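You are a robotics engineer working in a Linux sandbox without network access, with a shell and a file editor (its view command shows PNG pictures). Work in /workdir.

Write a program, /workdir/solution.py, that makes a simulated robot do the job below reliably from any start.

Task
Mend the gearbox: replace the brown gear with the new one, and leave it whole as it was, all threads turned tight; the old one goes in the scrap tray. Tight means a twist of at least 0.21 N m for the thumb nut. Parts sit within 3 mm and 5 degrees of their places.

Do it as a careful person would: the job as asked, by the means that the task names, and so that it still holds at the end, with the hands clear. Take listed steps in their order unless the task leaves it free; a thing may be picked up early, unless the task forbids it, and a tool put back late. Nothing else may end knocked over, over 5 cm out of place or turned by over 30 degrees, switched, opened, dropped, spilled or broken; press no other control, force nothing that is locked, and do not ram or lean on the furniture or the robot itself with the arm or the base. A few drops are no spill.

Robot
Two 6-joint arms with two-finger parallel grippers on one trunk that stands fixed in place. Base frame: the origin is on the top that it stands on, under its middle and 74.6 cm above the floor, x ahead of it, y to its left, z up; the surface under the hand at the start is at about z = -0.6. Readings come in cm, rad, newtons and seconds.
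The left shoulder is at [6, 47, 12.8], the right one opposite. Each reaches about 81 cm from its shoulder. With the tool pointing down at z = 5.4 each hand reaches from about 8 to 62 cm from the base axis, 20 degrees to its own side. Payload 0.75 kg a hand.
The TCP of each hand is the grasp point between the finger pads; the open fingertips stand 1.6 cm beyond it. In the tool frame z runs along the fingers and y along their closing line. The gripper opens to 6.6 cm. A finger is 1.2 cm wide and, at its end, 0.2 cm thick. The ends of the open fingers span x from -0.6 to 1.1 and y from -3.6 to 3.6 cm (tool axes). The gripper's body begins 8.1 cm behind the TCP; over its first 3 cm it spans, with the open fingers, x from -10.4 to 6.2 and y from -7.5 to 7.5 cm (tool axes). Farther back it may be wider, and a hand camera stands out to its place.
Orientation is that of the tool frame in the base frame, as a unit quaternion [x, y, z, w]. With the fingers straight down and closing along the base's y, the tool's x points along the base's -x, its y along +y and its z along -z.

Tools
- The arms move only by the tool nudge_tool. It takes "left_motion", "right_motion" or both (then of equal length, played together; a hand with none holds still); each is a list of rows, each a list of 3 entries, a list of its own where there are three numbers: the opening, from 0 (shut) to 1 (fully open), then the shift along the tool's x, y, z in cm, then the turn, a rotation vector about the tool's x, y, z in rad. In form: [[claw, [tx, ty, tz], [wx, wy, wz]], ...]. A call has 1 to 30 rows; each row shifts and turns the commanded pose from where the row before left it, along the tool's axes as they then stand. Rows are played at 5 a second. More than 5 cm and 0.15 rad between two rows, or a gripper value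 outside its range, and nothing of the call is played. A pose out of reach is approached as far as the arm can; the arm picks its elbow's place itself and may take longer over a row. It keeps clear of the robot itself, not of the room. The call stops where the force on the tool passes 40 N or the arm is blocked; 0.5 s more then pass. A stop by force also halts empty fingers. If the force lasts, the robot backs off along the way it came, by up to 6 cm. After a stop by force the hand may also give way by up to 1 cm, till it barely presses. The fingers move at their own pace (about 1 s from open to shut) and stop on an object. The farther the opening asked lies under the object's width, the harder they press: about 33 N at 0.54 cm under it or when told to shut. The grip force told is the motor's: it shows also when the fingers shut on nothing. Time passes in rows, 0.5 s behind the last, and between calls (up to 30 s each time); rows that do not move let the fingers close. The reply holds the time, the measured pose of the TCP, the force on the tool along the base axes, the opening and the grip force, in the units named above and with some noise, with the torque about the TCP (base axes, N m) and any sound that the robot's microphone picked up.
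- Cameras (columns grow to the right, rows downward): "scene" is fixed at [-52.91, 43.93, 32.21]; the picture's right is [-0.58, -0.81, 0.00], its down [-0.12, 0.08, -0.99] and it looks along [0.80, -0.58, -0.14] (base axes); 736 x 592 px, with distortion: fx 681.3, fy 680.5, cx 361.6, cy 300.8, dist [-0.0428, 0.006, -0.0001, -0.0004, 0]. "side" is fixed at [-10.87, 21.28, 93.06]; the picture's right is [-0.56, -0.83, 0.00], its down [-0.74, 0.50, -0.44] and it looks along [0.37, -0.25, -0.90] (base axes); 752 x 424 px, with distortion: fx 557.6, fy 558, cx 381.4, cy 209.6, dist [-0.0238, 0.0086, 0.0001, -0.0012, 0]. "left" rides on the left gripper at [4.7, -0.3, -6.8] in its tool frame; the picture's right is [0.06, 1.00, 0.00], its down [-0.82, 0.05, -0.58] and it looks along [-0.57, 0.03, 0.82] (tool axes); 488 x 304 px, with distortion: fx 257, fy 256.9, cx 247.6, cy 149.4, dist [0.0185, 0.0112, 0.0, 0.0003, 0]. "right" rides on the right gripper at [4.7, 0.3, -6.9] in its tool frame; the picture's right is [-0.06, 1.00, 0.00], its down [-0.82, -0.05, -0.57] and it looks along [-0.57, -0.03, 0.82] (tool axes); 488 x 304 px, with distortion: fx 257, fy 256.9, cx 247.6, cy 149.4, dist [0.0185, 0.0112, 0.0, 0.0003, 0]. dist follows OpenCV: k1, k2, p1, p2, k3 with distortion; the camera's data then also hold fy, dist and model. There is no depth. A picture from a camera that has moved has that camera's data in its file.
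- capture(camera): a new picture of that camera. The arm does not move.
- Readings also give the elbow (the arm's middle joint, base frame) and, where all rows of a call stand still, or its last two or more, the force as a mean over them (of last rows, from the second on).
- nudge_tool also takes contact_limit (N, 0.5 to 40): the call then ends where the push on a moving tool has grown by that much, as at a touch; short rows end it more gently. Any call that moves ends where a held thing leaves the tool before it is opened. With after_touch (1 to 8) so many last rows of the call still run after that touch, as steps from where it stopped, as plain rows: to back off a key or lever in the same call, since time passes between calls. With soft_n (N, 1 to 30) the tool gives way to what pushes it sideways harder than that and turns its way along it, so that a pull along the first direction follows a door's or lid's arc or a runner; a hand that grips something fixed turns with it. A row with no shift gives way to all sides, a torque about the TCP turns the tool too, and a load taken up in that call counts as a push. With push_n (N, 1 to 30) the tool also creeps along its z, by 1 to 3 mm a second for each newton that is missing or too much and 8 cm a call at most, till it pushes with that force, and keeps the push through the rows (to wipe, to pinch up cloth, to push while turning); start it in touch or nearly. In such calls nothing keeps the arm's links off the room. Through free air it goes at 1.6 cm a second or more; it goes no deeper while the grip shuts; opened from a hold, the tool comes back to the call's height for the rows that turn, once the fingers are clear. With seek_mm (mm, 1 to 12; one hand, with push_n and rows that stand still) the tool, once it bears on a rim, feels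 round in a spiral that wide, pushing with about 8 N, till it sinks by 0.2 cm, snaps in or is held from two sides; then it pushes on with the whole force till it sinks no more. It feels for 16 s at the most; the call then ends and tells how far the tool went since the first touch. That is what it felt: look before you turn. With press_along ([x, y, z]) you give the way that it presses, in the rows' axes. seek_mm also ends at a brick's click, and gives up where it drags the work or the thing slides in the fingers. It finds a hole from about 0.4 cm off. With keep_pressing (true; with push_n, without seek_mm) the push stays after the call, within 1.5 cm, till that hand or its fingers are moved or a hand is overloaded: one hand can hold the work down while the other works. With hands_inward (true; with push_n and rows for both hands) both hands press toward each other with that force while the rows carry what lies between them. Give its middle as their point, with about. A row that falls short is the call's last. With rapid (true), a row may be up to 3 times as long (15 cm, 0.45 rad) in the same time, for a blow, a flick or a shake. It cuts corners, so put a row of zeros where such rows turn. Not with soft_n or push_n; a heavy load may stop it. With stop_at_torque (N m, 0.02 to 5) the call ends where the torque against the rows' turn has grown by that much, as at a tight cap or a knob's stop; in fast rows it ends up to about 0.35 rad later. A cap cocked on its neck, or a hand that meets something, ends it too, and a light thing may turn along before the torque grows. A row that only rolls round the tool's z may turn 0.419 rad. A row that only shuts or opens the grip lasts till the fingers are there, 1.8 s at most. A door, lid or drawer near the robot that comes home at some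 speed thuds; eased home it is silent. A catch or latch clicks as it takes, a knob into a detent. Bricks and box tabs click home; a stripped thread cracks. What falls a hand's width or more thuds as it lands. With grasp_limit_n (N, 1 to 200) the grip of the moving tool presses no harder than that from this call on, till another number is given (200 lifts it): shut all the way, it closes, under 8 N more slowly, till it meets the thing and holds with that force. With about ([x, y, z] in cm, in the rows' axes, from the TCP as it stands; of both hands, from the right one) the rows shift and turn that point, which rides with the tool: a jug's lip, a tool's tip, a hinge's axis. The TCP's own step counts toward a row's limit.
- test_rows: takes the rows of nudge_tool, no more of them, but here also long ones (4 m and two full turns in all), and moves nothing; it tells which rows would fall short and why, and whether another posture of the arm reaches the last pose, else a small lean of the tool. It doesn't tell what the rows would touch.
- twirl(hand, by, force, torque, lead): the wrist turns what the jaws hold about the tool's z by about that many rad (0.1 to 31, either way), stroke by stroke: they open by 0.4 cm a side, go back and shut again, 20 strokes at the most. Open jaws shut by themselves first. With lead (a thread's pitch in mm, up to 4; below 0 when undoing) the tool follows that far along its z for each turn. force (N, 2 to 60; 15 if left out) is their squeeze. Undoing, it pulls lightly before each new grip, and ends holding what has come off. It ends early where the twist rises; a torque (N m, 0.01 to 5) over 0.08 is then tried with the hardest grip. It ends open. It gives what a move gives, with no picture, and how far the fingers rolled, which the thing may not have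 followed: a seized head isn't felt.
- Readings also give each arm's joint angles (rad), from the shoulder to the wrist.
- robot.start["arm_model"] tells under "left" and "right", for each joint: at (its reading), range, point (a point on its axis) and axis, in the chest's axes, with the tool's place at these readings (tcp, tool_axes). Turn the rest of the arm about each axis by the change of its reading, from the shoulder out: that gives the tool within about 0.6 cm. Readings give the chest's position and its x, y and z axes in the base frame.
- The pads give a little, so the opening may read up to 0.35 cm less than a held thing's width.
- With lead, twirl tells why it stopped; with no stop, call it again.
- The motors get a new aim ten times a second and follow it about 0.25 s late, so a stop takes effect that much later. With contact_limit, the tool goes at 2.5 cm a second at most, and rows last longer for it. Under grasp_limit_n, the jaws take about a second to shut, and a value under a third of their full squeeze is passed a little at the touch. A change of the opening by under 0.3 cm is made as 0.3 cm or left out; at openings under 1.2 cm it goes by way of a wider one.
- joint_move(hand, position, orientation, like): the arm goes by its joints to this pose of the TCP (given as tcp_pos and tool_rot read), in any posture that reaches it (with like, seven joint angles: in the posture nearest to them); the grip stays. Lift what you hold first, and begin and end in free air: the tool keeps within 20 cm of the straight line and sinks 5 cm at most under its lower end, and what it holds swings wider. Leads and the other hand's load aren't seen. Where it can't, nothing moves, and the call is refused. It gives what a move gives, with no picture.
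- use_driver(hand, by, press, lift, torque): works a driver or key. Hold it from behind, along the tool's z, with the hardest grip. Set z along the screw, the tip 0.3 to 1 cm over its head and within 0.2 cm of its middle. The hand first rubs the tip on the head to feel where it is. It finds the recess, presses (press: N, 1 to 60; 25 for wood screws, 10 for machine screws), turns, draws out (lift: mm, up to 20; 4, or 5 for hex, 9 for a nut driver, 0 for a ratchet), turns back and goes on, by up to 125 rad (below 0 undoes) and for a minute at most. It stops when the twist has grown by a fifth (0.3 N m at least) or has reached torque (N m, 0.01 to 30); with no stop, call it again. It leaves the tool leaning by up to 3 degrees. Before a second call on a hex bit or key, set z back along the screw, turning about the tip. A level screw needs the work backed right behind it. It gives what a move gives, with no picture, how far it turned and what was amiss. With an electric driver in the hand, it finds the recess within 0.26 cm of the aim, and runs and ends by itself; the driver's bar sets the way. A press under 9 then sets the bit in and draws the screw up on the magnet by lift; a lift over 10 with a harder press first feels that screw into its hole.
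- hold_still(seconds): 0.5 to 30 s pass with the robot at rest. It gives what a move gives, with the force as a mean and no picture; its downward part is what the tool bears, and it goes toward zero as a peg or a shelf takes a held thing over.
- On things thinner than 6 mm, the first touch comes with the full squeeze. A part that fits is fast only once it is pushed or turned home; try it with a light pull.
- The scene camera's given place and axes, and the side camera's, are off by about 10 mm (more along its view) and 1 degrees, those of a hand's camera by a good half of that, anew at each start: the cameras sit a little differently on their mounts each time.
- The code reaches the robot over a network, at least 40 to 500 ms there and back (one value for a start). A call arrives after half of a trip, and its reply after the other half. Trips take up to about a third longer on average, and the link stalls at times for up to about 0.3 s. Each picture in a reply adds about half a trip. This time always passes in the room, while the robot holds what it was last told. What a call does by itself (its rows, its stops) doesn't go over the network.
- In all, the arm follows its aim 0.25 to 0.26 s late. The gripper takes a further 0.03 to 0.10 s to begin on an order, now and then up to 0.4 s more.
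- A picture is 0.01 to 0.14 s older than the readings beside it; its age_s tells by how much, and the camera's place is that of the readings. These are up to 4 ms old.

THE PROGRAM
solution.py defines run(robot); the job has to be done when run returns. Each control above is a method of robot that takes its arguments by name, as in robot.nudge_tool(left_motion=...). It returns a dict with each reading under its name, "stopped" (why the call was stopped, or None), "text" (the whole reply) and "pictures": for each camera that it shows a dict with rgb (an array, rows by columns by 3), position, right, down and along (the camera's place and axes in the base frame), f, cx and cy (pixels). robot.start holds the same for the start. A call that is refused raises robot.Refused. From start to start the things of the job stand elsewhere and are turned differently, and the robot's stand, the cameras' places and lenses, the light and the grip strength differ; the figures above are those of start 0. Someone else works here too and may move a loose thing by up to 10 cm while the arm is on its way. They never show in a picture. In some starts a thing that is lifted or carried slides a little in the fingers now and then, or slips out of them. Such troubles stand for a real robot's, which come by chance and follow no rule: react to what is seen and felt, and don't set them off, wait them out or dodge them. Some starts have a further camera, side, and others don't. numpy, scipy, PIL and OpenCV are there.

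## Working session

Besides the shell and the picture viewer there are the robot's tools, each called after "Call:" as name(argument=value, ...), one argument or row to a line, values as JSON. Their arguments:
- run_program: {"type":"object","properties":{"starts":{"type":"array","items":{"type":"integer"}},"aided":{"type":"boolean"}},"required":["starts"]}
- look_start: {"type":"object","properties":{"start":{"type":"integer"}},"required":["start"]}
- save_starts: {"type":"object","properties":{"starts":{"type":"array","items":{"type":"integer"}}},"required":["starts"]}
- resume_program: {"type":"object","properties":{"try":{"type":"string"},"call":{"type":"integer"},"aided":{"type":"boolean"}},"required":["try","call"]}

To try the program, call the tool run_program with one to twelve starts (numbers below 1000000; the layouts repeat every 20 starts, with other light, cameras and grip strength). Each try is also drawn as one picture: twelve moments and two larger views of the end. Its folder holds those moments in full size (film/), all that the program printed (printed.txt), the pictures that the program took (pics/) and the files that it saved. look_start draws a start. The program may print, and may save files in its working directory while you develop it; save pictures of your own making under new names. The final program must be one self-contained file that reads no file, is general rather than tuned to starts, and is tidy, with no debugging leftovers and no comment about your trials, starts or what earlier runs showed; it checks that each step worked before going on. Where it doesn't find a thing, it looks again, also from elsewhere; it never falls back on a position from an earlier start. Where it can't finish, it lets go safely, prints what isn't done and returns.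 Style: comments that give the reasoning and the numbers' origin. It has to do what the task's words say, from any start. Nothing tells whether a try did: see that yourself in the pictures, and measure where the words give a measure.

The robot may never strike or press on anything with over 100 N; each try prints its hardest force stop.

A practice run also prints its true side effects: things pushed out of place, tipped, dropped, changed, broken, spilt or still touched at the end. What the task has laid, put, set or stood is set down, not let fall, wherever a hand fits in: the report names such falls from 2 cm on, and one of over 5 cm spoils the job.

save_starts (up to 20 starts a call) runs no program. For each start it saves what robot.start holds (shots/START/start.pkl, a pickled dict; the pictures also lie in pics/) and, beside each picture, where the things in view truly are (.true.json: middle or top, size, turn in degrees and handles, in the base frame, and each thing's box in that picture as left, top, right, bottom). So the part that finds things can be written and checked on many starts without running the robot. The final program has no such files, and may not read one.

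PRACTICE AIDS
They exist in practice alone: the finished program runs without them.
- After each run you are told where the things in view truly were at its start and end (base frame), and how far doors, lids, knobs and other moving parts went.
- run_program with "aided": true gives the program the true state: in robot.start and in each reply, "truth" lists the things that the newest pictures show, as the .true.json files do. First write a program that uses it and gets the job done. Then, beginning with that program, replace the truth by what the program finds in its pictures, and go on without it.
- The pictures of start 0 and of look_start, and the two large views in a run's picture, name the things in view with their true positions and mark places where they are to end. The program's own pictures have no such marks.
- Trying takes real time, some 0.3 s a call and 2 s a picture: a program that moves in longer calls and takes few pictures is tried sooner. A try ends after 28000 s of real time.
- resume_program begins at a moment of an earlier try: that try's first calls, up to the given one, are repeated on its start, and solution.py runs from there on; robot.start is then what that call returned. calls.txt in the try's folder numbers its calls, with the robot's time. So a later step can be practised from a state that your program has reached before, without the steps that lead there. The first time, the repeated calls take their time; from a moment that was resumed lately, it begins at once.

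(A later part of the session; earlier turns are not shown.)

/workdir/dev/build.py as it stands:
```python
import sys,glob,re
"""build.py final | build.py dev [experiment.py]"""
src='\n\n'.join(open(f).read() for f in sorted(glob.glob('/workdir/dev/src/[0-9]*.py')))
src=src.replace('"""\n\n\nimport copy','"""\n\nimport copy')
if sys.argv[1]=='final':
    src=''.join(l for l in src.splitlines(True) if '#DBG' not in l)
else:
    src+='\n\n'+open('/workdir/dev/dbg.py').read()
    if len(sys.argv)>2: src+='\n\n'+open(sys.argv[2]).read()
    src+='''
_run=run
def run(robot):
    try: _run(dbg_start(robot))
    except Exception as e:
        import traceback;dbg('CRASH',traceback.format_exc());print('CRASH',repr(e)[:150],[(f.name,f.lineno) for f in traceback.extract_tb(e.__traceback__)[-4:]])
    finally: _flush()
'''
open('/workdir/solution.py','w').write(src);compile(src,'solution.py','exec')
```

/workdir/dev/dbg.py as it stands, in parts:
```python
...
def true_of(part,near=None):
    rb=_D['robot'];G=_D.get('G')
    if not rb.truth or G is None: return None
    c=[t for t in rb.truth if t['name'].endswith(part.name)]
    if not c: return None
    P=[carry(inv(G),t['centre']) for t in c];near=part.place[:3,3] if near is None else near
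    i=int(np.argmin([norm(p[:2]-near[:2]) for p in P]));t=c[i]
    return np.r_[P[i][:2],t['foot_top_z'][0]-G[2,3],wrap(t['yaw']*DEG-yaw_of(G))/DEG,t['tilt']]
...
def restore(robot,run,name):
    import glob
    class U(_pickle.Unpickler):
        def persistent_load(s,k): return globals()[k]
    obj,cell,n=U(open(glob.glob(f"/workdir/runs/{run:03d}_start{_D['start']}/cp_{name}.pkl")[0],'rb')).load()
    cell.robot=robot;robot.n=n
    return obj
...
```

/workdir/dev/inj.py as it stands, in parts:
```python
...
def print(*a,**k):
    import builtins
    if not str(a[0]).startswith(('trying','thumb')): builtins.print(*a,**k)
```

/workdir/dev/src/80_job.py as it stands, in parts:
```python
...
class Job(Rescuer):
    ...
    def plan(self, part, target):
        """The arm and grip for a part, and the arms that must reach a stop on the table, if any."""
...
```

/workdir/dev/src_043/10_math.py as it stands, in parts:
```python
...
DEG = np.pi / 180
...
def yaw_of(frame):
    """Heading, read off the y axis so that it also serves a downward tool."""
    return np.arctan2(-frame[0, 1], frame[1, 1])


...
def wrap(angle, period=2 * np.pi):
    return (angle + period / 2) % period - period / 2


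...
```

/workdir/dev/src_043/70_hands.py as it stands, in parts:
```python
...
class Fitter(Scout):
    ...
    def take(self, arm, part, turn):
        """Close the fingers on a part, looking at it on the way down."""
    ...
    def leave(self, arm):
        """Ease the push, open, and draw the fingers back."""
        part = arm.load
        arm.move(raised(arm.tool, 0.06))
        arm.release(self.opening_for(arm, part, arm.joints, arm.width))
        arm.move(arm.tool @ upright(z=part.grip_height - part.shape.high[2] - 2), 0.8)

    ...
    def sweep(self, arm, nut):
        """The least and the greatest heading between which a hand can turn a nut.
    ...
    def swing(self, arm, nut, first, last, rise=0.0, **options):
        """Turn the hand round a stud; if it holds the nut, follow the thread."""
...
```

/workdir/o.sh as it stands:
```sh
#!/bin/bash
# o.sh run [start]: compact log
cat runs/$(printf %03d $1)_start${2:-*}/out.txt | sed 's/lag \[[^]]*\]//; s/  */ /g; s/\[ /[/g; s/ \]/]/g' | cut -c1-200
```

```bash
cd /workdir; cat dev/jp.py; python3 dev/jp.py 43 54 52 56 | cut -c1-200; ./o.sh 43 52 | grep -e "^\[291\]" -e "^\[451\]" | cut -c1-160; cat runs/04[23]_start*/out.txt | grep settle | awk '{c[$3]++}END{for(k in c)print k,c[k]}' | sort | xargs
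```

```text
import sys,pickle,numpy as np
np.set_printoptions(precision=1,suppress=True,linewidth=200)
def J(run,start):
    out=[]
    with open(f'/workdir/runs/{run:03d}_start{start}/joints.pkl','rb') as f:
        while True:
            try: out.append(pickle.load(f))
            except EOFError: return out
if __name__=='__main__':
    run,start,a,b=map(int,sys.argv[1:5])
    for n,side,j0,lag,cmd,j1,free,jac,F in J(run,start):
        if a<=n<=b: print(n,len(cmd),'lag0',lag*1e3,'cmd',(cmd[-1]-j0)*1e3,'moved',(j1-j0)*1e3,'left',(cmd[-1]-j1)*1e3)
52 7 lag0 [5.  5.3 1.3 2.  0.  2.7] cmd [  6.5  26.1  52.5   4.3 -66.6   8.4] moved [  0.5  17.4  49.5   5.5 -63.3  -2.6] left [ 6.   8.7  3.  -1.1 -3.3 10.9]
53 1 lag0 [ 5.   8.7  3.  -1.1  0.   4. ] cmd [  5.  -14.7 -12.5  -1.1   0.    4. ] moved [ 1.7  0.4  0.2 -2.1 -6.6  3.6] left [  3.3 -15.1 -12.7   0.9   6.6   0.4]
54 1 lag0 [  3.3 -12.5  -6.5   0.9   0.    0.4] cmd [ -6.1 -18.2  -6.5   0.9   0.    0.4] moved [ -0.6 -11.2   0.4   1.   -4.9   0.6] left [-5.5 -7.  -6.9 -0.1  4.9 -0.2]
55 1 lag0 [-5.  -7.  -6.5 -0.1  0.  -0.2] cmd [-5.9 15.6  9.  -0.1  0.  -0.2] moved [ 0.7 -1.3 15.4 -0.6 -1.3  2.2] left [-6.6 16.9 -6.4  0.5  1.3 -2.4]
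56 1 lag0 [-5.  12.4 -6.4  0.5  0.  -2.4] cmd [ -6.4  16.2 -18.3   0.5   0.   -2.4] moved [-1.6  5.9 -3.9  2.1  4.  -2.2] left [ -4.8  10.4 -14.4  -1.6  -4.   -0.1]
[291] REPLY nudge_tool 700.0 {'stopped': 'stopped in row 13 (left hand): the held thing left the tool; the commanded pose is now the measured one', 'stopped in 
[291] TROUBLE the bridge bar slipped out of the fingers [-0.02 -0.04 3.98 -0.16 0.]
[291] CHECKPOINT t291
[451] REPLY nudge_tool 990.3 {'stopped': 'stopped in row 11 (left hand): the held thing left the tool; the commanded pose is now the measured one', 'stopped in 
[451] TROUBLE the bridge bar slipped out of the fingers [-7.04 8.95 -0.02 -0.16 0.]
[451] CHECKPOINT t451
0 333 1 200 2 516 3 224 4 180 5 61
```

Call:
run_program(
  starts=[59,60,61,62,63,64,65,66,67,68,69,70],
  aided=true,
)

```text
start 59: the program ran to its end; ended at 1602 s after 682 calls; force stops 0; side effects: none; picture: runs/044_start59/film.png
truly, at the start (base frame, cm): brass pinion middle [21.3, -1.0, 3.9], turned -88.0 degrees; large gear middle [21.7, -11.1, 2.4], turned -88.0 degrees; new gear middle [2.3, -29.6, 1.0], turned -122.0 degrees; bridge bar middle [21.5, -6.5, 4.3], turned -88.0 degrees; hand wheel middle [21.3, -1.0, 7.6], turned -88.0 degrees; thumb nut middle [21.1, 4.3, 5.6], turned -88.0 degrees; thumb nut middle [21.9, -17.3, 5.6], turned -88.0 degrees; brown gear middle [21.5, -5.1, 2.4], turned -88.0 degrees; scrap top [26.2, -33.5, 0.2], turned 46.0 degrees; scrap tray middle [26.2, -33.5, 1.1], turned 46.0 degrees; oil can middle [62.4, -55.0, 9.1], turned -76.0 degrees; leaflet middle [48.2, -11.7, 13.1], turned -92.0 degrees
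truly, at the end (base frame, cm): brass pinion middle [21.3, -1.0, 3.9], turned -87.0 degrees; large gear middle [21.7, -11.1, 2.4], turned -88.0 degrees; new gear middle [21.5, -5.1, 2.4], turned -124.0 degrees; bridge bar middle [21.5, -6.6, 4.3], turned -88.0 degrees; hand wheel middle [21.3, -1.0, 7.6], turned -87.0 degrees; thumb nut middle [21.1, 4.3, 5.6], turned 154.0 degrees; thumb nut middle [21.9, -17.3, 5.6], turned 144.0 degrees; brown gear middle [26.4, -33.2, 1.4], turned -73.0 degrees; scrap top [26.2, -33.5, 0.2], turned 46.0 degrees; scrap tray middle [26.2, -33.5, 1.1], turned 46.0 degrees; leaflet middle [48.2, -11.7, 13.1], turned -92.0 degrees
thumb nut tightened to 0.46 N m
thumb nut tightened to 0.41 N m
done

start 60: the program ran to its end; ended at 1607 s after 713 calls; force stops 0; side effects: none; picture: runs/044_start60/film.png
truly, at the start (base frame, cm): brass pinion middle [21.2, 15.6, 3.1], turned -87.0 degrees; large gear middle [21.7, 5.5, 1.7], turned -87.0 degrees; new gear middle [10.6, -13.8, 0.3], turned 84.0 degrees; bridge bar middle [21.4, 10.1, 3.5], turned -87.0 degrees; hand wheel middle [21.2, 15.6, 6.9], turned -87.0 degrees; thumb nut middle [20.9, 20.9, 4.8], turned -87.0 degrees; thumb nut middle [21.9, -0.7, 4.8], turned -87.0 degrees; brown gear middle [21.4, 11.5, 1.7], turned -87.0 degrees; scrap top [26.9, -12.6, -0.5], turned 104.0 degrees; leaflet middle [49.2, 11.8, 12.3], turned -75.0 degrees; scrap tray middle [26.9, -12.6, 0.3], turned 104.0 degrees
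truly, at the end (base frame, cm): brass pinion middle [21.2, 15.6, 3.1], turned -89.0 degrees; large gear middle [21.7, 5.5, 1.7], turned -87.0 degrees; new gear middle [21.4, 11.6, 1.7], turned -15.0 degrees; bridge bar middle [21.4, 10.1, 3.5], turned -88.0 degrees; hand wheel middle [21.2, 15.6, 6.9], turned -88.0 degrees; thumb nut middle [20.9, 20.9, 4.8], turned -132.0 degrees; thumb nut middle [21.9, -0.7, 4.9], turned -172.0 degrees; brown gear middle [27.0, -12.6, 0.7], turned 107.0 degrees; scrap top [26.9, -12.6, -0.5], turned 104.0 degrees; scrap tray middle [26.9, -12.6, 0.3], turned 104.0 degrees; leaflet middle [49.2, 11.8, 12.3], turned -75.0 degrees
thumb nut tightened to 0.47 N m
thumb nut tightened to 0.42 N m
done

start 61: the program ran to its end; ended at 1819 s after 754 calls; force stops 0; side effects: none; picture: runs/044_start61/film.png
truly, at the start (base frame, cm): brass pinion middle [10.7, 2.2, 3.8], turned -91.0 degrees; large gear middle [10.5, -7.9, 2.4], turned -91.0 degrees; new gear middle [20.9, -14.7, 1.0], turned -25.0 degrees; bridge bar middle [10.6, -3.3, 4.2], turned -91.0 degrees; hand wheel middle [10.7, 2.2, 7.6], turned -91.0 degrees; thumb nut middle [10.7, 7.5, 5.6], turned -91.0 degrees; thumb nut middle [10.5, -14.1, 5.6], turned -91.0 degrees; brown gear middle [10.6, -1.9, 2.4], turned -91.0 degrees; scrap top [3.2, -27.9, 0.2], turned -173.0 degrees; oil can middle [48.9, -53.8, 9.1], turned -79.0 degrees; leaflet middle [43.9, 7.6, 13.0], turned -92.0 degrees
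truly, at the end (base frame, cm): brass pinion middle [10.7, 2.2, 3.8], turned -91.0 degrees; large gear middle [10.5, -7.9, 2.4], turned -91.0 degrees; new gear middle [10.6, -1.9, 2.4], turned 161.0 degrees; bridge bar middle [10.6, -3.3, 4.2], turned -91.0 degrees; hand wheel middle [10.6, 2.2, 7.6], turned -91.0 degrees; thumb nut middle [10.7, 7.5, 5.6], turned 58.0 degrees; thumb nut middle [10.5, -14.1, 5.6], turned 170.0 degrees; brown gear middle [3.5, -27.5, 1.4], turned 59.0 degrees; scrap top [3.2, -27.9, 0.2], turned -173.0 degrees; scrap tray middle [3.2, -27.9, 1.0], turned -173.0 degrees; oil can middle [48.9, -53.8, 9.1], turned -79.0 degrees; leaflet middle [43.9, 7.6, 13.0], turned -92.0 degrees
thumb nut tightened to 0.43 N m
thumb nut tightened to 0.50 N m
done

start 62: the program ran to its end; ended at 1525 s after 657 calls; force stops 0; side effects: none; picture: runs/044_start62/film.png
truly, at the start (base frame, cm): brass pinion middle [32.4, 20.0, 3.9], turned -85.0 degrees; large gear middle [33.4, 9.9, 2.5], turned -85.0 degrees; new gear middle [12.8, -6.1, 1.1], turned -29.0 degrees; bridge bar middle [32.9, 14.5, 4.3], turned -85.0 degrees; hand wheel middle [32.4, 20.0, 7.7], turned -85.0 degrees; thumb nut middle [32.0, 25.2, 5.6], turned -85.0 degrees; thumb nut middle [33.9, 3.7, 5.6], turned -85.0 degrees; brown gear middle [32.8, 15.9, 2.5], turned -85.0 degrees; scrap top [44.8, -15.7, 0.3], turned 70.0 degrees; scrap tray middle [44.8, -15.7, 1.1], turned 70.0 degrees; leaflet middle [57.7, 27.6, 13.1], turned -75.0 degrees
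truly, at the end (base frame, cm): brass pinion middle [32.4, 19.9, 3.9], turned -84.0 degrees; large gear middle [33.4, 9.9, 2.5], turned -85.0 degrees; new gear middle [32.8, 15.9, 2.5], turned -175.0 degrees; bridge bar middle [32.9, 14.5, 4.3], turned -85.0 degrees; hand wheel middle [32.5, 19.9, 7.7], turned -84.0 degrees; thumb nut middle [32.0, 25.2, 5.6], turned -162.0 degrees; thumb nut middle [33.9, 3.7, 5.7], turned -173.0 degrees; brown gear middle [45.3, -15.9, 1.5], turned 100.0 degrees; scrap top [44.8, -15.7, 0.3], turned 70.0 degrees; scrap tray middle [44.8, -15.7, 1.1], turned 70.0 degrees; leaflet middle [57.7, 27.6, 13.1], turned -75.0 degrees
thumb nut tightened to 0.56 N m
thumb nut tightened to 0.44 N m
done

start 63: the program ran to its end; ended at 1693 s after 699 calls; force stops 0; side effects: none; picture: runs/044_start63/film.png
truly, at the start (base frame, cm): brass pinion middle [10.4, 14.8, 3.6], turned -77.0 degrees; large gear middle [12.7, 5.0, 2.2], turned -77.0 degrees; new gear middle [25.9, 9.0, 0.8], turned 76.0 degrees; bridge bar middle [11.7, 9.5, 4.0], turned -77.0 degrees; hand wheel middle [10.4, 14.8, 7.4], turned -77.0 degrees; thumb nut middle [9.2, 20.0, 5.4], turned -77.0 degrees; thumb nut middle [14.2, -1.0, 5.4], turned -77.0 degrees; brown gear middle [11.3, 10.9, 2.2], turned -77.0 degrees; scrap top [14.1, -19.7, 0.0], turned -106.0 degrees; leaflet middle [46.8, 10.9, 12.8], turned -79.0 degrees; scrap tray middle [14.1, -19.7, 0.8], turned -106.0 degrees
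truly, at the end (base frame, cm): brass pinion middle [10.4, 14.9, 3.6], turned -76.0 degrees; large gear middle [12.7, 5.0, 2.2], turned -75.0 degrees; new gear middle [11.3, 10.9, 2.2], turned 173.0 degrees; bridge bar middle [11.6, 9.6, 4.0], turned -77.0 degrees; hand wheel middle [10.4, 14.8, 7.4], turned -77.0 degrees; thumb nut middle [9.2, 20.0, 5.4], turned -168.0 degrees; thumb nut middle [14.2, -1.0, 5.4], turned -175.0 degrees; brown gear middle [14.5, -18.9, 1.2], turned 106.0 degrees; scrap top [14.1, -19.7, 0.0], turned -106.0 degrees; scrap tray middle [14.1, -19.7, 0.8], turned -106.0 degrees; leaflet middle [46.8, 10.9, 12.8], turned -79.0 degrees
thumb nut tightened to 0.42 N m
thumb nut tightened to 0.45 N m
done

start 64: the program ran to its end; ended at 1750 s after 690 calls; force stops 0; side effects: none; picture: runs/044_start64/film.png
truly, at the start (base frame, cm): brass pinion middle [33.9, 14.9, 3.5], turned -90.0 degrees; large gear middle [33.8, 4.8, 2.0], turned -90.0 degrees; new gear middle [15.3, -4.7, 0.6], turned 34.0 degrees; bridge bar middle [33.8, 9.4, 3.9], turned -90.0 degrees; hand wheel middle [33.9, 14.9, 7.2], turned -90.0 degrees; thumb nut middle [33.9, 20.2, 5.2], turned -90.0 degrees; thumb nut middle [33.7, -1.4, 5.2], turned -90.0 degrees; brown gear middle [33.8, 10.8, 2.0], turned -90.0 degrees; scrap top [33.6, -20.2, -0.2], turned 106.0 degrees; scrap tray middle [33.6, -20.2, 0.7], turned 106.0 degrees; leaflet middle [60.9, 6.8, 12.7], turned -79.0 degrees
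truly, at the end (base frame, cm): brass pinion middle [33.9, 14.8, 3.5], turned -91.0 degrees; large gear middle [33.8, 4.8, 2.0], turned -90.0 degrees; new gear middle [33.8, 10.8, 2.0], turned -91.0 degrees; bridge bar middle [33.9, 9.3, 3.9], turned -90.0 degrees; hand wheel middle [33.8, 14.8, 7.2], turned -91.0 degrees; thumb nut middle [33.9, 20.2, 5.2], turned -168.0 degrees; thumb nut middle [33.7, -1.4, 5.2], turned 139.0 degrees; brown gear middle [33.7, -19.5, 1.0], turned 47.0 degrees; scrap top [33.6, -20.2, -0.2], turned 106.0 degrees; scrap tray middle [33.6, -20.2, 0.7], turned 106.0 degrees
thumb nut tightened to 0.46 N m
thumb nut tightened to 0.45 N m
done

start 65: the program ran to its end; ended at 1646 s after 726 calls; force stops 0; side effects: none; picture: runs/044_start65/film.png
truly, at the start (base frame, cm): brass pinion middle [22.9, 12.4, 3.5], turned -86.0 degrees; large gear middle [23.6, 2.4, 2.0], turned -86.0 degrees; new gear middle [8.8, 0.9, 0.6], turned -169.0 degrees; bridge bar middle [23.3, 7.0, 3.9], turned -86.0 degrees; hand wheel middle [22.9, 12.4, 7.2], turned -86.0 degrees; thumb nut middle [22.5, 17.7, 5.2], turned -86.0 degrees; thumb nut middle [24.1, -3.8, 5.2], turned -86.0 degrees; brown gear middle [23.2, 8.4, 2.0], turned -86.0 degrees; scrap top [14.4, -18.6, -0.2], turned -16.0 degrees; leaflet middle [43.8, 20.6, 12.7], turned -80.0 degrees; scrap tray middle [14.4, -18.6, 0.7], turned -16.0 degrees
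truly, at the end (base frame, cm): brass pinion middle [22.9, 12.4, 3.5], turned -85.0 degrees; large gear middle [23.6, 2.4, 2.0], turned -85.0 degrees; new gear middle [23.2, 8.4, 2.0], turned 39.0 degrees; bridge bar middle [23.3, 6.9, 3.9], turned -86.0 degrees; hand wheel middle [23.0, 12.4, 7.2], turned -85.0 degrees; thumb nut middle [22.5, 17.7, 5.2], turned 151.0 degrees; thumb nut middle [24.1, -3.8, 5.2], turned 175.0 degrees; brown gear middle [14.7, -18.8, 1.0], turned 74.0 degrees; scrap top [14.4, -18.6, -0.2], turned -16.0 degrees; leaflet middle [43.8, 20.6, 12.7], turned -80.0 degrees; scrap tray middle [14.4, -18.6, 0.7], turned -16.0 degrees
thumb nut tightened to 0.53 N m
thumb nut tightened to 0.48 N m
done

start 66: the program ran to its end; ended at 1854 s after 745 calls; force stops 0; side effects: none; picture: runs/044_start66/film.png
truly, at the start (base frame, cm): brass pinion middle [28.6, 14.2, 3.1], turned -95.0 degrees; large gear middle [27.6, 4.1, 1.7], turned -95.0 degrees; new gear middle [3.7, -11.7, 0.3], turned -175.0 degrees; bridge bar middle [28.1, 8.7, 3.5], turned -95.0 degrees; hand wheel middle [28.6, 14.2, 6.9], turned -95.0 degrees; thumb nut middle [29.0, 19.5, 4.9], turned -95.0 degrees; thumb nut middle [27.1, -2.0, 4.9], turned -95.0 degrees; brown gear middle [28.2, 10.2, 1.7], turned -95.0 degrees; scrap top [31.0, -15.9, -0.5], turned 111.0 degrees; scrap tray middle [31.0, -15.9, 0.3], turned 111.0 degrees; leaflet middle [52.9, 5.5, 12.3], turned -95.0 degrees
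truly, at the end (base frame, cm): brass pinion middle [28.5, 14.2, 3.1], turned -95.0 degrees; large gear middle [27.6, 4.1, 1.7], turned -95.0 degrees; new gear middle [28.2, 10.2, 1.7], turned 67.0 degrees; bridge bar middle [28.0, 8.7, 3.5], turned -95.0 degrees; hand wheel middle [28.6, 14.2, 6.9], turned -95.0 degrees; thumb nut middle [29.0, 19.5, 4.9], turned -174.0 degrees; thumb nut middle [27.1, -2.0, 4.9], turned 171.0 degrees; brown gear middle [31.6, -16.0, 0.7], turned 91.0 degrees; scrap top [31.0, -15.9, -0.5], turned 111.0 degrees; scrap tray middle [31.0, -15.9, 0.3], turned 111.0 degrees
thumb nut tightened to 0.46 N m
thumb nut tightened to 0.47 N m
done

start 67: the program ran to its end; ended at 1776 s after 727 calls; force stops 0; side effects: none; picture: runs/044_start67/film.png
truly, at the start (base frame, cm): brass pinion middle [18.3, 20.1, 3.1], turned -76.0 degrees; large gear middle [20.8, 10.3, 1.6], turned -76.0 degrees; new gear middle [8.4, -7.8, 0.2], turned -83.0 degrees; bridge bar middle [19.7, 14.8, 3.5], turned -76.0 degrees; hand wheel middle [18.3, 20.1, 6.8], turned -76.0 degrees; thumb nut middle [17.0, 25.2, 4.8], turned -76.0 degrees; thumb nut middle [22.4, 4.3, 4.8], turned -76.0 degrees; brown gear middle [19.3, 16.2, 1.6], turned -76.0 degrees; scrap top [30.1, -15.1, -0.6], turned -82.0 degrees; leaflet middle [38.9, 34.1, 12.3], turned -71.0 degrees; scrap tray middle [30.1, -15.1, 0.3], turned -82.0 degrees
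truly, at the end (base frame, cm): brass pinion middle [18.3, 20.1, 3.1], turned -74.0 degrees; large gear middle [20.8, 10.3, 1.6], turned -76.0 degrees; new gear middle [19.3, 16.2, 1.6], turned -148.0 degrees; bridge bar middle [19.7, 14.7, 3.5], turned -75.0 degrees; hand wheel middle [18.3, 20.0, 6.8], turned -75.0 degrees; thumb nut middle [17.0, 25.2, 4.8], turned 132.0 degrees; thumb nut middle [22.4, 4.3, 4.8], turned -179.0 degrees; brown gear middle [29.9, -14.4, 0.6], turned 69.0 degrees; scrap top [30.1, -15.1, -0.6], turned -82.0 degrees; leaflet middle [38.9, 34.1, 12.3], turned -71.0 degrees; scrap tray middle [30.1, -15.1, 0.3], turned -82.0 degrees
trying again: the new gear is not where it was
thumb nut tightened to 0.57 N m
thumb nut tightened to 0.48 N m
done

start 68: the program ran to its end; ended at 1555 s after 678 calls; force stops 0; side effects: none; picture: runs/044_start68/film.png
truly, at the start (base frame, cm): brass pinion middle [18.1, 7.2, 3.5], turned -99.0 degrees; large gear middle [16.5, -2.8, 2.1], turned -99.0 degrees; new gear middle [0.0, -19.5, 0.7], turned 151.0 degrees; bridge bar middle [17.2, 1.7, 3.9], turned -99.0 degrees; hand wheel middle [18.1, 7.2, 7.3], turned -99.0 degrees; thumb nut middle [19.0, 12.4, 5.2], turned -99.0 degrees; thumb nut middle [15.5, -8.9, 5.2], turned -99.0 degrees; brown gear middle [17.5, 3.2, 2.1], turned -99.0 degrees; scrap top [21.1, -23.1, -0.1], turned -106.0 degrees; leaflet middle [45.0, -3.5, 12.7], turned -109.0 degrees; scrap tray middle [21.1, -23.1, 0.7], turned -106.0 degrees; oil can middle [47.7, -53.8, 8.7], turned -87.0 degrees
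truly, at the end (base frame, cm): brass pinion middle [18.1, 7.2, 3.5], turned -99.0 degrees; large gear middle [16.5, -2.8, 2.1], turned -99.0 degrees; new gear middle [17.4, 3.2, 2.1], turned 152.0 degrees; bridge bar middle [17.3, 1.7, 3.9], turned -99.0 degrees; hand wheel middle [18.1, 7.2, 7.3], turned -99.0 degrees; thumb nut middle [19.0, 12.4, 5.2], turned 139.0 degrees; thumb nut middle [15.5, -8.9, 5.3], turned 162.0 degrees; brown gear middle [21.2, -22.3, 1.1], turned -77.0 degrees; scrap top [21.1, -23.1, -0.1], turned -106.0 degrees; scrap tray middle [21.1, -23.1, 0.7], turned -106.0 degrees; oil can middle [47.7, -53.8, 8.7], turned -87.0 degrees
thumb nut tightened to 0.46 N m
thumb nut tightened to 0.41 N m
done

start 69: the program ran to its end; ended at 1749 s after 750 calls; force stops 0; side effects: none; picture: runs/044_start69/film.png
truly, at the start (base frame, cm): brass pinion middle [31.9, 12.5, 3.8], turned -84.0 degrees; large gear middle [32.9, 2.5, 2.3], turned -84.0 degrees; new gear middle [13.3, -7.0, 0.9], turned 44.0 degrees; bridge bar middle [32.4, 7.0, 4.2], turned -84.0 degrees; hand wheel middle [31.9, 12.5, 7.5], turned -84.0 degrees; thumb nut middle [31.4, 17.8, 5.5], turned -84.0 degrees; thumb nut middle [33.5, -3.7, 5.5], turned -84.0 degrees; brown gear middle [32.3, 8.5, 2.3], turned -84.0 degrees; scrap top [47.2, -11.0, 0.1], turned 72.0 degrees; scrap tray middle [47.2, -11.0, 1.0], turned 72.0 degrees; leaflet middle [67.2, 5.9, 13.0], turned -87.0 degrees
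truly, at the end (base frame, cm): brass pinion middle [31.9, 12.5, 3.8], turned -84.0 degrees; large gear middle [32.9, 2.5, 2.3], turned -85.0 degrees; new gear middle [32.3, 8.5, 2.3], turned -48.0 degrees; bridge bar middle [32.3, 7.1, 4.2], turned -84.0 degrees; hand wheel middle [31.9, 12.6, 7.5], turned -84.0 degrees; thumb nut middle [31.4, 17.8, 5.5], turned -158.0 degrees; thumb nut middle [33.5, -3.7, 5.5], turned 85.0 degrees; brown gear middle [47.6, -11.0, 1.3], turned 70.0 degrees; scrap top [47.2, -11.0, 0.1], turned 72.0 degrees
trying again: the new gear is not where it was
thumb nut tightened to 0.43 N m
thumb nut tightened to 0.41 N m
done

start 70: the program ran to its end; ended at 1514 s after 667 calls; force stops 0; side effects: none; picture: runs/044_start70/film.png
truly, at the start (base frame, cm): brass pinion middle [15.0, 1.5, 4.0], turned -100.0 degrees; large gear middle [13.2, -8.5, 2.5], turned -100.0 degrees; new gear middle [26.2, -1.3, 1.1], turned 23.0 degrees; bridge bar middle [14.0, -3.9, 4.4], turned -100.0 degrees; hand wheel middle [15.0, 1.5, 7.7], turned -100.0 degrees; thumb nut middle [16.0, 6.7, 5.7], turned -100.0 degrees; thumb nut middle [12.1, -14.6, 5.7], turned -100.0 degrees; brown gear middle [14.3, -2.5, 2.5], turned -100.0 degrees; scrap top [17.7, -29.3, 0.3], turned -115.0 degrees; leaflet middle [47.3, -16.0, 13.2], turned -103.0 degrees; scrap tray middle [17.7, -29.3, 1.2], turned -115.0 degrees; oil can middle [43.3, -60.1, 9.2], turned -88.0 degrees
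truly, at the end (base frame, cm): brass pinion middle [15.0, 1.5, 4.0], turned -99.0 degrees; large gear middle [13.2, -8.5, 2.5], turned -100.0 degrees; new gear middle [14.3, -2.5, 2.5], turned 60.0 degrees; bridge bar middle [14.1, -4.0, 4.4], turned -100.0 degrees; hand wheel middle [15.0, 1.4, 7.7], turned -100.0 degrees; thumb nut middle [16.0, 6.7, 5.7], turned 138.0 degrees; thumb nut middle [12.1, -14.6, 5.7], turned -166.0 degrees; brown gear middle [18.0, -29.4, 1.5], turned -84.0 degrees; scrap top [17.7, -29.3, 0.3], turned -115.0 degrees; scrap tray middle [17.7, -29.3, 1.2], turned -115.0 degrees; leaflet middle [47.3, -16.0, 13.2], turned -103.0 degrees; oil can middle [43.3, -60.1, 9.2], turned -88.0 degrees
thumb nut tightened to 0.45 N m
thumb nut tightened to 0.49 N m
done
```

```bash
cd /workdir/dev; cat > x_undo.py <<'E'
def run(robot):
    c=restore(robot,44,'s1' if robot.start['time']<600 else 's9')
    for nut in c.nuts:
        arm,turn,_=c.plan(nut,None);least,most=c.sweep(arm,nut);h=least+np.pi/4
        c.take(arm,nut,h-yaw_of(nut.place));o=[];y0=true_of(nut)[3]
        for k in range(14):
            c.swing(arm,nut,h,h+3*DEG);h+=3*DEG;o.append('%.2f/%.0f'%(arm.torque[2],wrap(true_of(nut)[3]-y0,360)))
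        print(*o);c.leave(arm)
E
python3 build.py dev x_undo.py; grep -e "CHECKPOINT s[19]" ../runs/044_start70/out.txt
```

```text
[66] CHECKPOINT s1
[639] CHECKPOINT s9
```

Call:
resume_program(
  try="044_start70",
  call=66,
  aided=true,
)

```text
start 70: the program ran to its end; ended at 221 s after 54 calls; force stops 0; side effects: none; picture: runs/045_start70/film.png
truly, at the start (base frame, cm): brass pinion middle [15.0, 1.5, 4.0], turned -100.0 degrees; large gear middle [13.2, -8.5, 2.5], turned -100.0 degrees; new gear middle [26.2, -1.3, 1.1], turned 23.0 degrees; bridge bar middle [14.0, -3.9, 4.4], turned -100.0 degrees; hand wheel middle [15.0, 1.5, 7.7], turned -100.0 degrees; thumb nut middle [16.0, 6.7, 5.7], turned -100.0 degrees; thumb nut middle [12.1, -14.6, 5.7], turned -100.0 degrees; brown gear middle [14.3, -2.5, 2.5], turned -100.0 degrees; scrap top [17.7, -29.3, 0.3], turned -115.0 degrees; leaflet middle [47.3, -16.0, 13.2], turned -103.0 degrees; scrap tray middle [17.7, -29.3, 1.2], turned -115.0 degrees; oil can middle [43.3, -60.1, 9.2], turned -88.0 degrees
truly, at the end (base frame, cm): brass pinion middle [15.0, 1.4, 4.0], turned -100.0 degrees; large gear middle [13.2, -8.5, 2.5], turned -100.0 degrees; new gear middle [26.2, -1.3, 1.1], turned 23.0 degrees; bridge bar middle [14.0, -3.9, 4.4], turned -100.0 degrees; hand wheel middle [4.6, 11.1, 2.5], turned 20.0 degrees; thumb nut middle [16.0, 6.7, 5.7], turned -60.0 degrees; thumb nut middle [12.1, -14.6, 5.7], turned -59.0 degrees; brown gear middle [14.3, -2.5, 2.5], turned -100.0 degrees; scrap top [17.7, -29.3, 0.3], turned -115.0 degrees; scrap tray middle [17.7, -29.3, 1.2], turned -115.0 degrees; leaflet middle [47.3, -16.0, 13.2], turned -103.0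 degrees
-0.24/1 -0.19/4 -0.20/7 -0.22/10 -0.15/13 -0.10/16 -0.11/19 -0.10/23 -0.10/25 -0.11/28 -0.11/31 -0.10/34 -0.11/37 -0.09/40
-0.25/2 -0.27/5 -0.23/8 -0.15/11 -0.13/14 -0.14/17 -0.11/20 -0.12/23 -0.06/26 -0.06/29 -0.10/32 -0.12/35 -0.15/38 -0.14/41
```

Call:
resume_program(
  try="044_start70",
  call=639,
  aided=true,
)

```text
start 70: the program ran to its end; ended at 1451 s after 3 calls; force stops 1, the hardest at 45 N; side effects: none; picture: runs/046_start70/film.png
truly, at the start (base frame, cm): brass pinion middle [15.0, 1.5, 4.0], turned -100.0 degrees; large gear middle [13.2, -8.5, 2.5], turned -100.0 degrees; new gear middle [26.2, -1.3, 1.1], turned 23.0 degrees; bridge bar middle [14.0, -3.9, 4.4], turned -100.0 degrees; hand wheel middle [15.0, 1.5, 7.7], turned -100.0 degrees; thumb nut middle [16.0, 6.7, 5.7], turned -100.0 degrees; thumb nut middle [12.1, -14.6, 5.7], turned -100.0 degrees; brown gear middle [14.3, -2.5, 2.5], turned -100.0 degrees; scrap top [17.7, -29.3, 0.3], turned -115.0 degrees; leaflet middle [47.3, -16.0, 13.2], turned -103.0 degrees; scrap tray middle [17.7, -29.3, 1.2], turned -115.0 degrees; oil can middle [43.3, -60.1, 9.2], turned -88.0 degrees
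truly, at the end (base frame, cm): brass pinion middle [15.0, 1.5, 4.0], turned -100.0 degrees; large gear middle [13.2, -8.5, 2.5], turned -100.0 degrees; new gear middle [14.3, -2.5, 2.5], turned 62.0 degrees; bridge bar middle [14.0, -3.9, 4.4], turned -101.0 degrees; hand wheel middle [4.6, 11.1, 2.5], turned 20.0 degrees; thumb nut middle [13.3, 6.4, 1.8], turned -80.0 degrees; thumb nut middle [4.5, -22.8, 1.3], turned -27.0 degrees; brown gear middle [18.0, -29.4, 1.5], turned -87.0 degrees; scrap top [17.7, -29.3, 0.3], turned -115.0 degrees; scrap tray middle [17.7, -29.3, 1.2], turned -115.0 degrees; leaflet middle [47.3, -16.0, 13.2], turned -103.0 degrees
CRASH Trouble('the thumb nut is not where it was') [('run', 2185), ('run', 2178), ('take', 1509)]
```

```bash
cd /workdir/dev; sed -i "s/    c=restore.*/    c=Job(robot);c.survey()\n    for _,step,part in c.steps()[:3]+c.steps()[7:9]: c.persist(step,part)/; s/range(14)/range(16)/" x_undo.py; python3 build.py dev x_undo.py
```

```text
(no output)
```

Call:
run_program(
  starts=[70,59],
  aided=true,
)

```text
start 70: the program ran to its end; ended at 1304 s after 559 calls; force stops 0; side effects: none; picture: runs/047_start70/film.png
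truly, at the start (base frame, cm): brass pinion middle [15.0, 1.5, 4.0], turned -100.0 degrees; large gear middle [13.2, -8.5, 2.5], turned -100.0 degrees; new gear middle [26.2, -1.3, 1.1], turned 23.0 degrees; bridge bar middle [14.0, -3.9, 4.4], turned -100.0 degrees; hand wheel middle [15.0, 1.5, 7.7], turned -100.0 degrees; thumb nut middle [16.0, 6.7, 5.7], turned -100.0 degrees; thumb nut middle [12.1, -14.6, 5.7], turned -100.0 degrees; brown gear middle [14.3, -2.5, 2.5], turned -100.0 degrees; scrap top [17.7, -29.3, 0.3], turned -115.0 degrees; leaflet middle [47.3, -16.0, 13.2], turned -103.0 degrees; scrap tray middle [17.7, -29.3, 1.2], turned -115.0 degrees; oil can middle [43.3, -60.1, 9.2], turned -88.0 degrees
truly, at the end (base frame, cm): brass pinion middle [15.0, 1.4, 4.0], turned -100.0 degrees; large gear middle [13.2, -8.5, 2.5], turned -100.0 degrees; new gear middle [26.2, -1.3, 1.1], turned 23.0 degrees; bridge bar middle [14.0, -3.9, 4.4], turned -100.0 degrees; hand wheel middle [4.6, 11.5, 2.5], turned 21.0 degrees; thumb nut middle [16.0, 6.7, 5.7], turned -173.0 degrees; thumb nut middle [12.1, -14.6, 5.7], turned -121.0 degrees; brown gear middle [14.3, -2.5, 2.5], turned -100.0 degrees; scrap top [17.7, -29.3, 0.3], turned -115.0 degrees; scrap tray middle [17.7, -29.3, 1.2], turned -115.0 degrees; leaflet middle [47.3, -16.0, 13.2], turned -103.0 degrees
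thumb nut tightened to 0.48 N m
thumb nut tightened to 0.45 N m
-0.40/4 -0.36/7 -0.31/11 -0.23/14 -0.18/17 -0.14/20 -0.12/23 -0.11/26 -0.09/30 -0.07/32 -0.14/35 -0.10/38 -0.11/41 -0.13/44 -0.13/47 -0.08/50
-0.43/0 -0.48/3 -0.43/6 -0.37/9 -0.34/12 -0.29/15 -0.22/18 -0.25/21 -0.16/25 -0.12/28 -0.17/31 -0.09/34 -0.12/37 -0.11/40 -0.16/43 -0.09/46

start 59: the program ran to its end; ended at 1395 s after 585 calls; force stops 0; side effects: none; picture: runs/047_start59/film.png
truly, at the start (base frame, cm): brass pinion middle [21.3, -1.0, 3.9], turned -88.0 degrees; large gear middle [21.7, -11.1, 2.4], turned -88.0 degrees; new gear middle [2.3, -29.6, 1.0], turned -122.0 degrees; bridge bar middle [21.5, -6.5, 4.3], turned -88.0 degrees; hand wheel middle [21.3, -1.0, 7.6], turned -88.0 degrees; thumb nut middle [21.1, 4.3, 5.6], turned -88.0 degrees; thumb nut middle [21.9, -17.3, 5.6], turned -88.0 degrees; brown gear middle [21.5, -5.1, 2.4], turned -88.0 degrees; scrap top [26.2, -33.5, 0.2], turned 46.0 degrees; scrap tray middle [26.2, -33.5, 1.1], turned 46.0 degrees; oil can middle [62.4, -55.0, 9.1], turned -76.0 degrees; leaflet middle [48.2, -11.7, 13.1], turned -92.0 degrees
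truly, at the end (base frame, cm): brass pinion middle [21.3, -1.0, 3.9], turned -88.0 degrees; large gear middle [21.7, -11.1, 2.4], turned -88.0 degrees; new gear middle [2.3, -29.6, 1.0], turned -122.0 degrees; bridge bar middle [21.5, -6.5, 4.3], turned -88.0 degrees; hand wheel middle [32.0, 7.0, 2.4], turned -117.0 degrees; thumb nut middle [21.1, 4.3, 5.6], turned -162.0 degrees; thumb nut middle [21.9, -17.3, 5.6], turned -179.0 degrees; brown gear middle [21.5, -5.1, 2.4], turned -88.0 degrees; scrap top [26.2, -33.5, 0.2], turned 46.0 degrees; scrap tray middle [26.2, -33.5, 1.1], turned 46.0 degrees; leaflet middle [48.2, -11.7, 13.1], turned -92.0 degrees
thumb nut tightened to 0.43 N m
thumb nut tightened to 0.43 N m
-0.40/2 -0.41/5 -0.37/8 -0.25/11 -0.25/14 -0.18/17 -0.13/20 -0.15/24 -0.15/26 -0.10/29 -0.10/33 -0.09/35 -0.13/38 -0.11/42 -0.13/45 -0.08/47
-0.48/3 -0.42/6 -0.35/9 -0.24/12 -0.20/15 -0.16/18 -0.18/21 -0.18/24 -0.15/27 -0.13/30 -0.13/33 -0.12/36 -0.13/39 -0.10/42 -0.10/45 -0.10/48
```

```bash
cd /workdir/dev; wc -l src/*; cat build.py; python3 build.py final; wc ../solution.py
```

```text
    13 src/00_head.py
    77 src/10_math.py
   105 src/20_shape.py
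   146 src/25_parts.py
   204 src/30_view.py
    44 src/35_fit.py
   237 src/40_arm.py
   192 src/50_cell.py
   113 src/55_find.py
   289 src/60_moves.py
   293 src/70_hands.py
   139 src/75_rescue.py
   197 src/80_job.py
  2049 total
import sys,glob,re
"""build.py final | build.py dev [experiment.py]"""
src='\n\n'.join(open(f).read() for f in sorted(glob.glob('/workdir/dev/src/[0-9]*.py')))
src=src.replace('"""\n\n\nimport copy','"""\n\nimport copy')
if sys.argv[1]=='final':
    src=''.join(l for l in src.splitlines(True) if '#DBG' not in l)
else:
    src+='\n\n'+open('/workdir/dev/dbg.py').read()
    if len(sys.argv)>2: src+='\n\n'+open(sys.argv[2]).read()
    src+='''
_run=run
def run(robot):
    try: _run(dbg_start(robot))
    except Exception as e:
        import traceback;dbg('CRASH',traceback.format_exc());print('CRASH',repr(e)[:150],[(f.name,f.lineno) for f in traceback.extract_tb(e.__traceback__)[-4:]])
    finally: _flush()
'''
open('/workdir/solution.py','w').write(src);compile(src,'solution.py','exec')
  2039  12855 104045 ../solution.py
```

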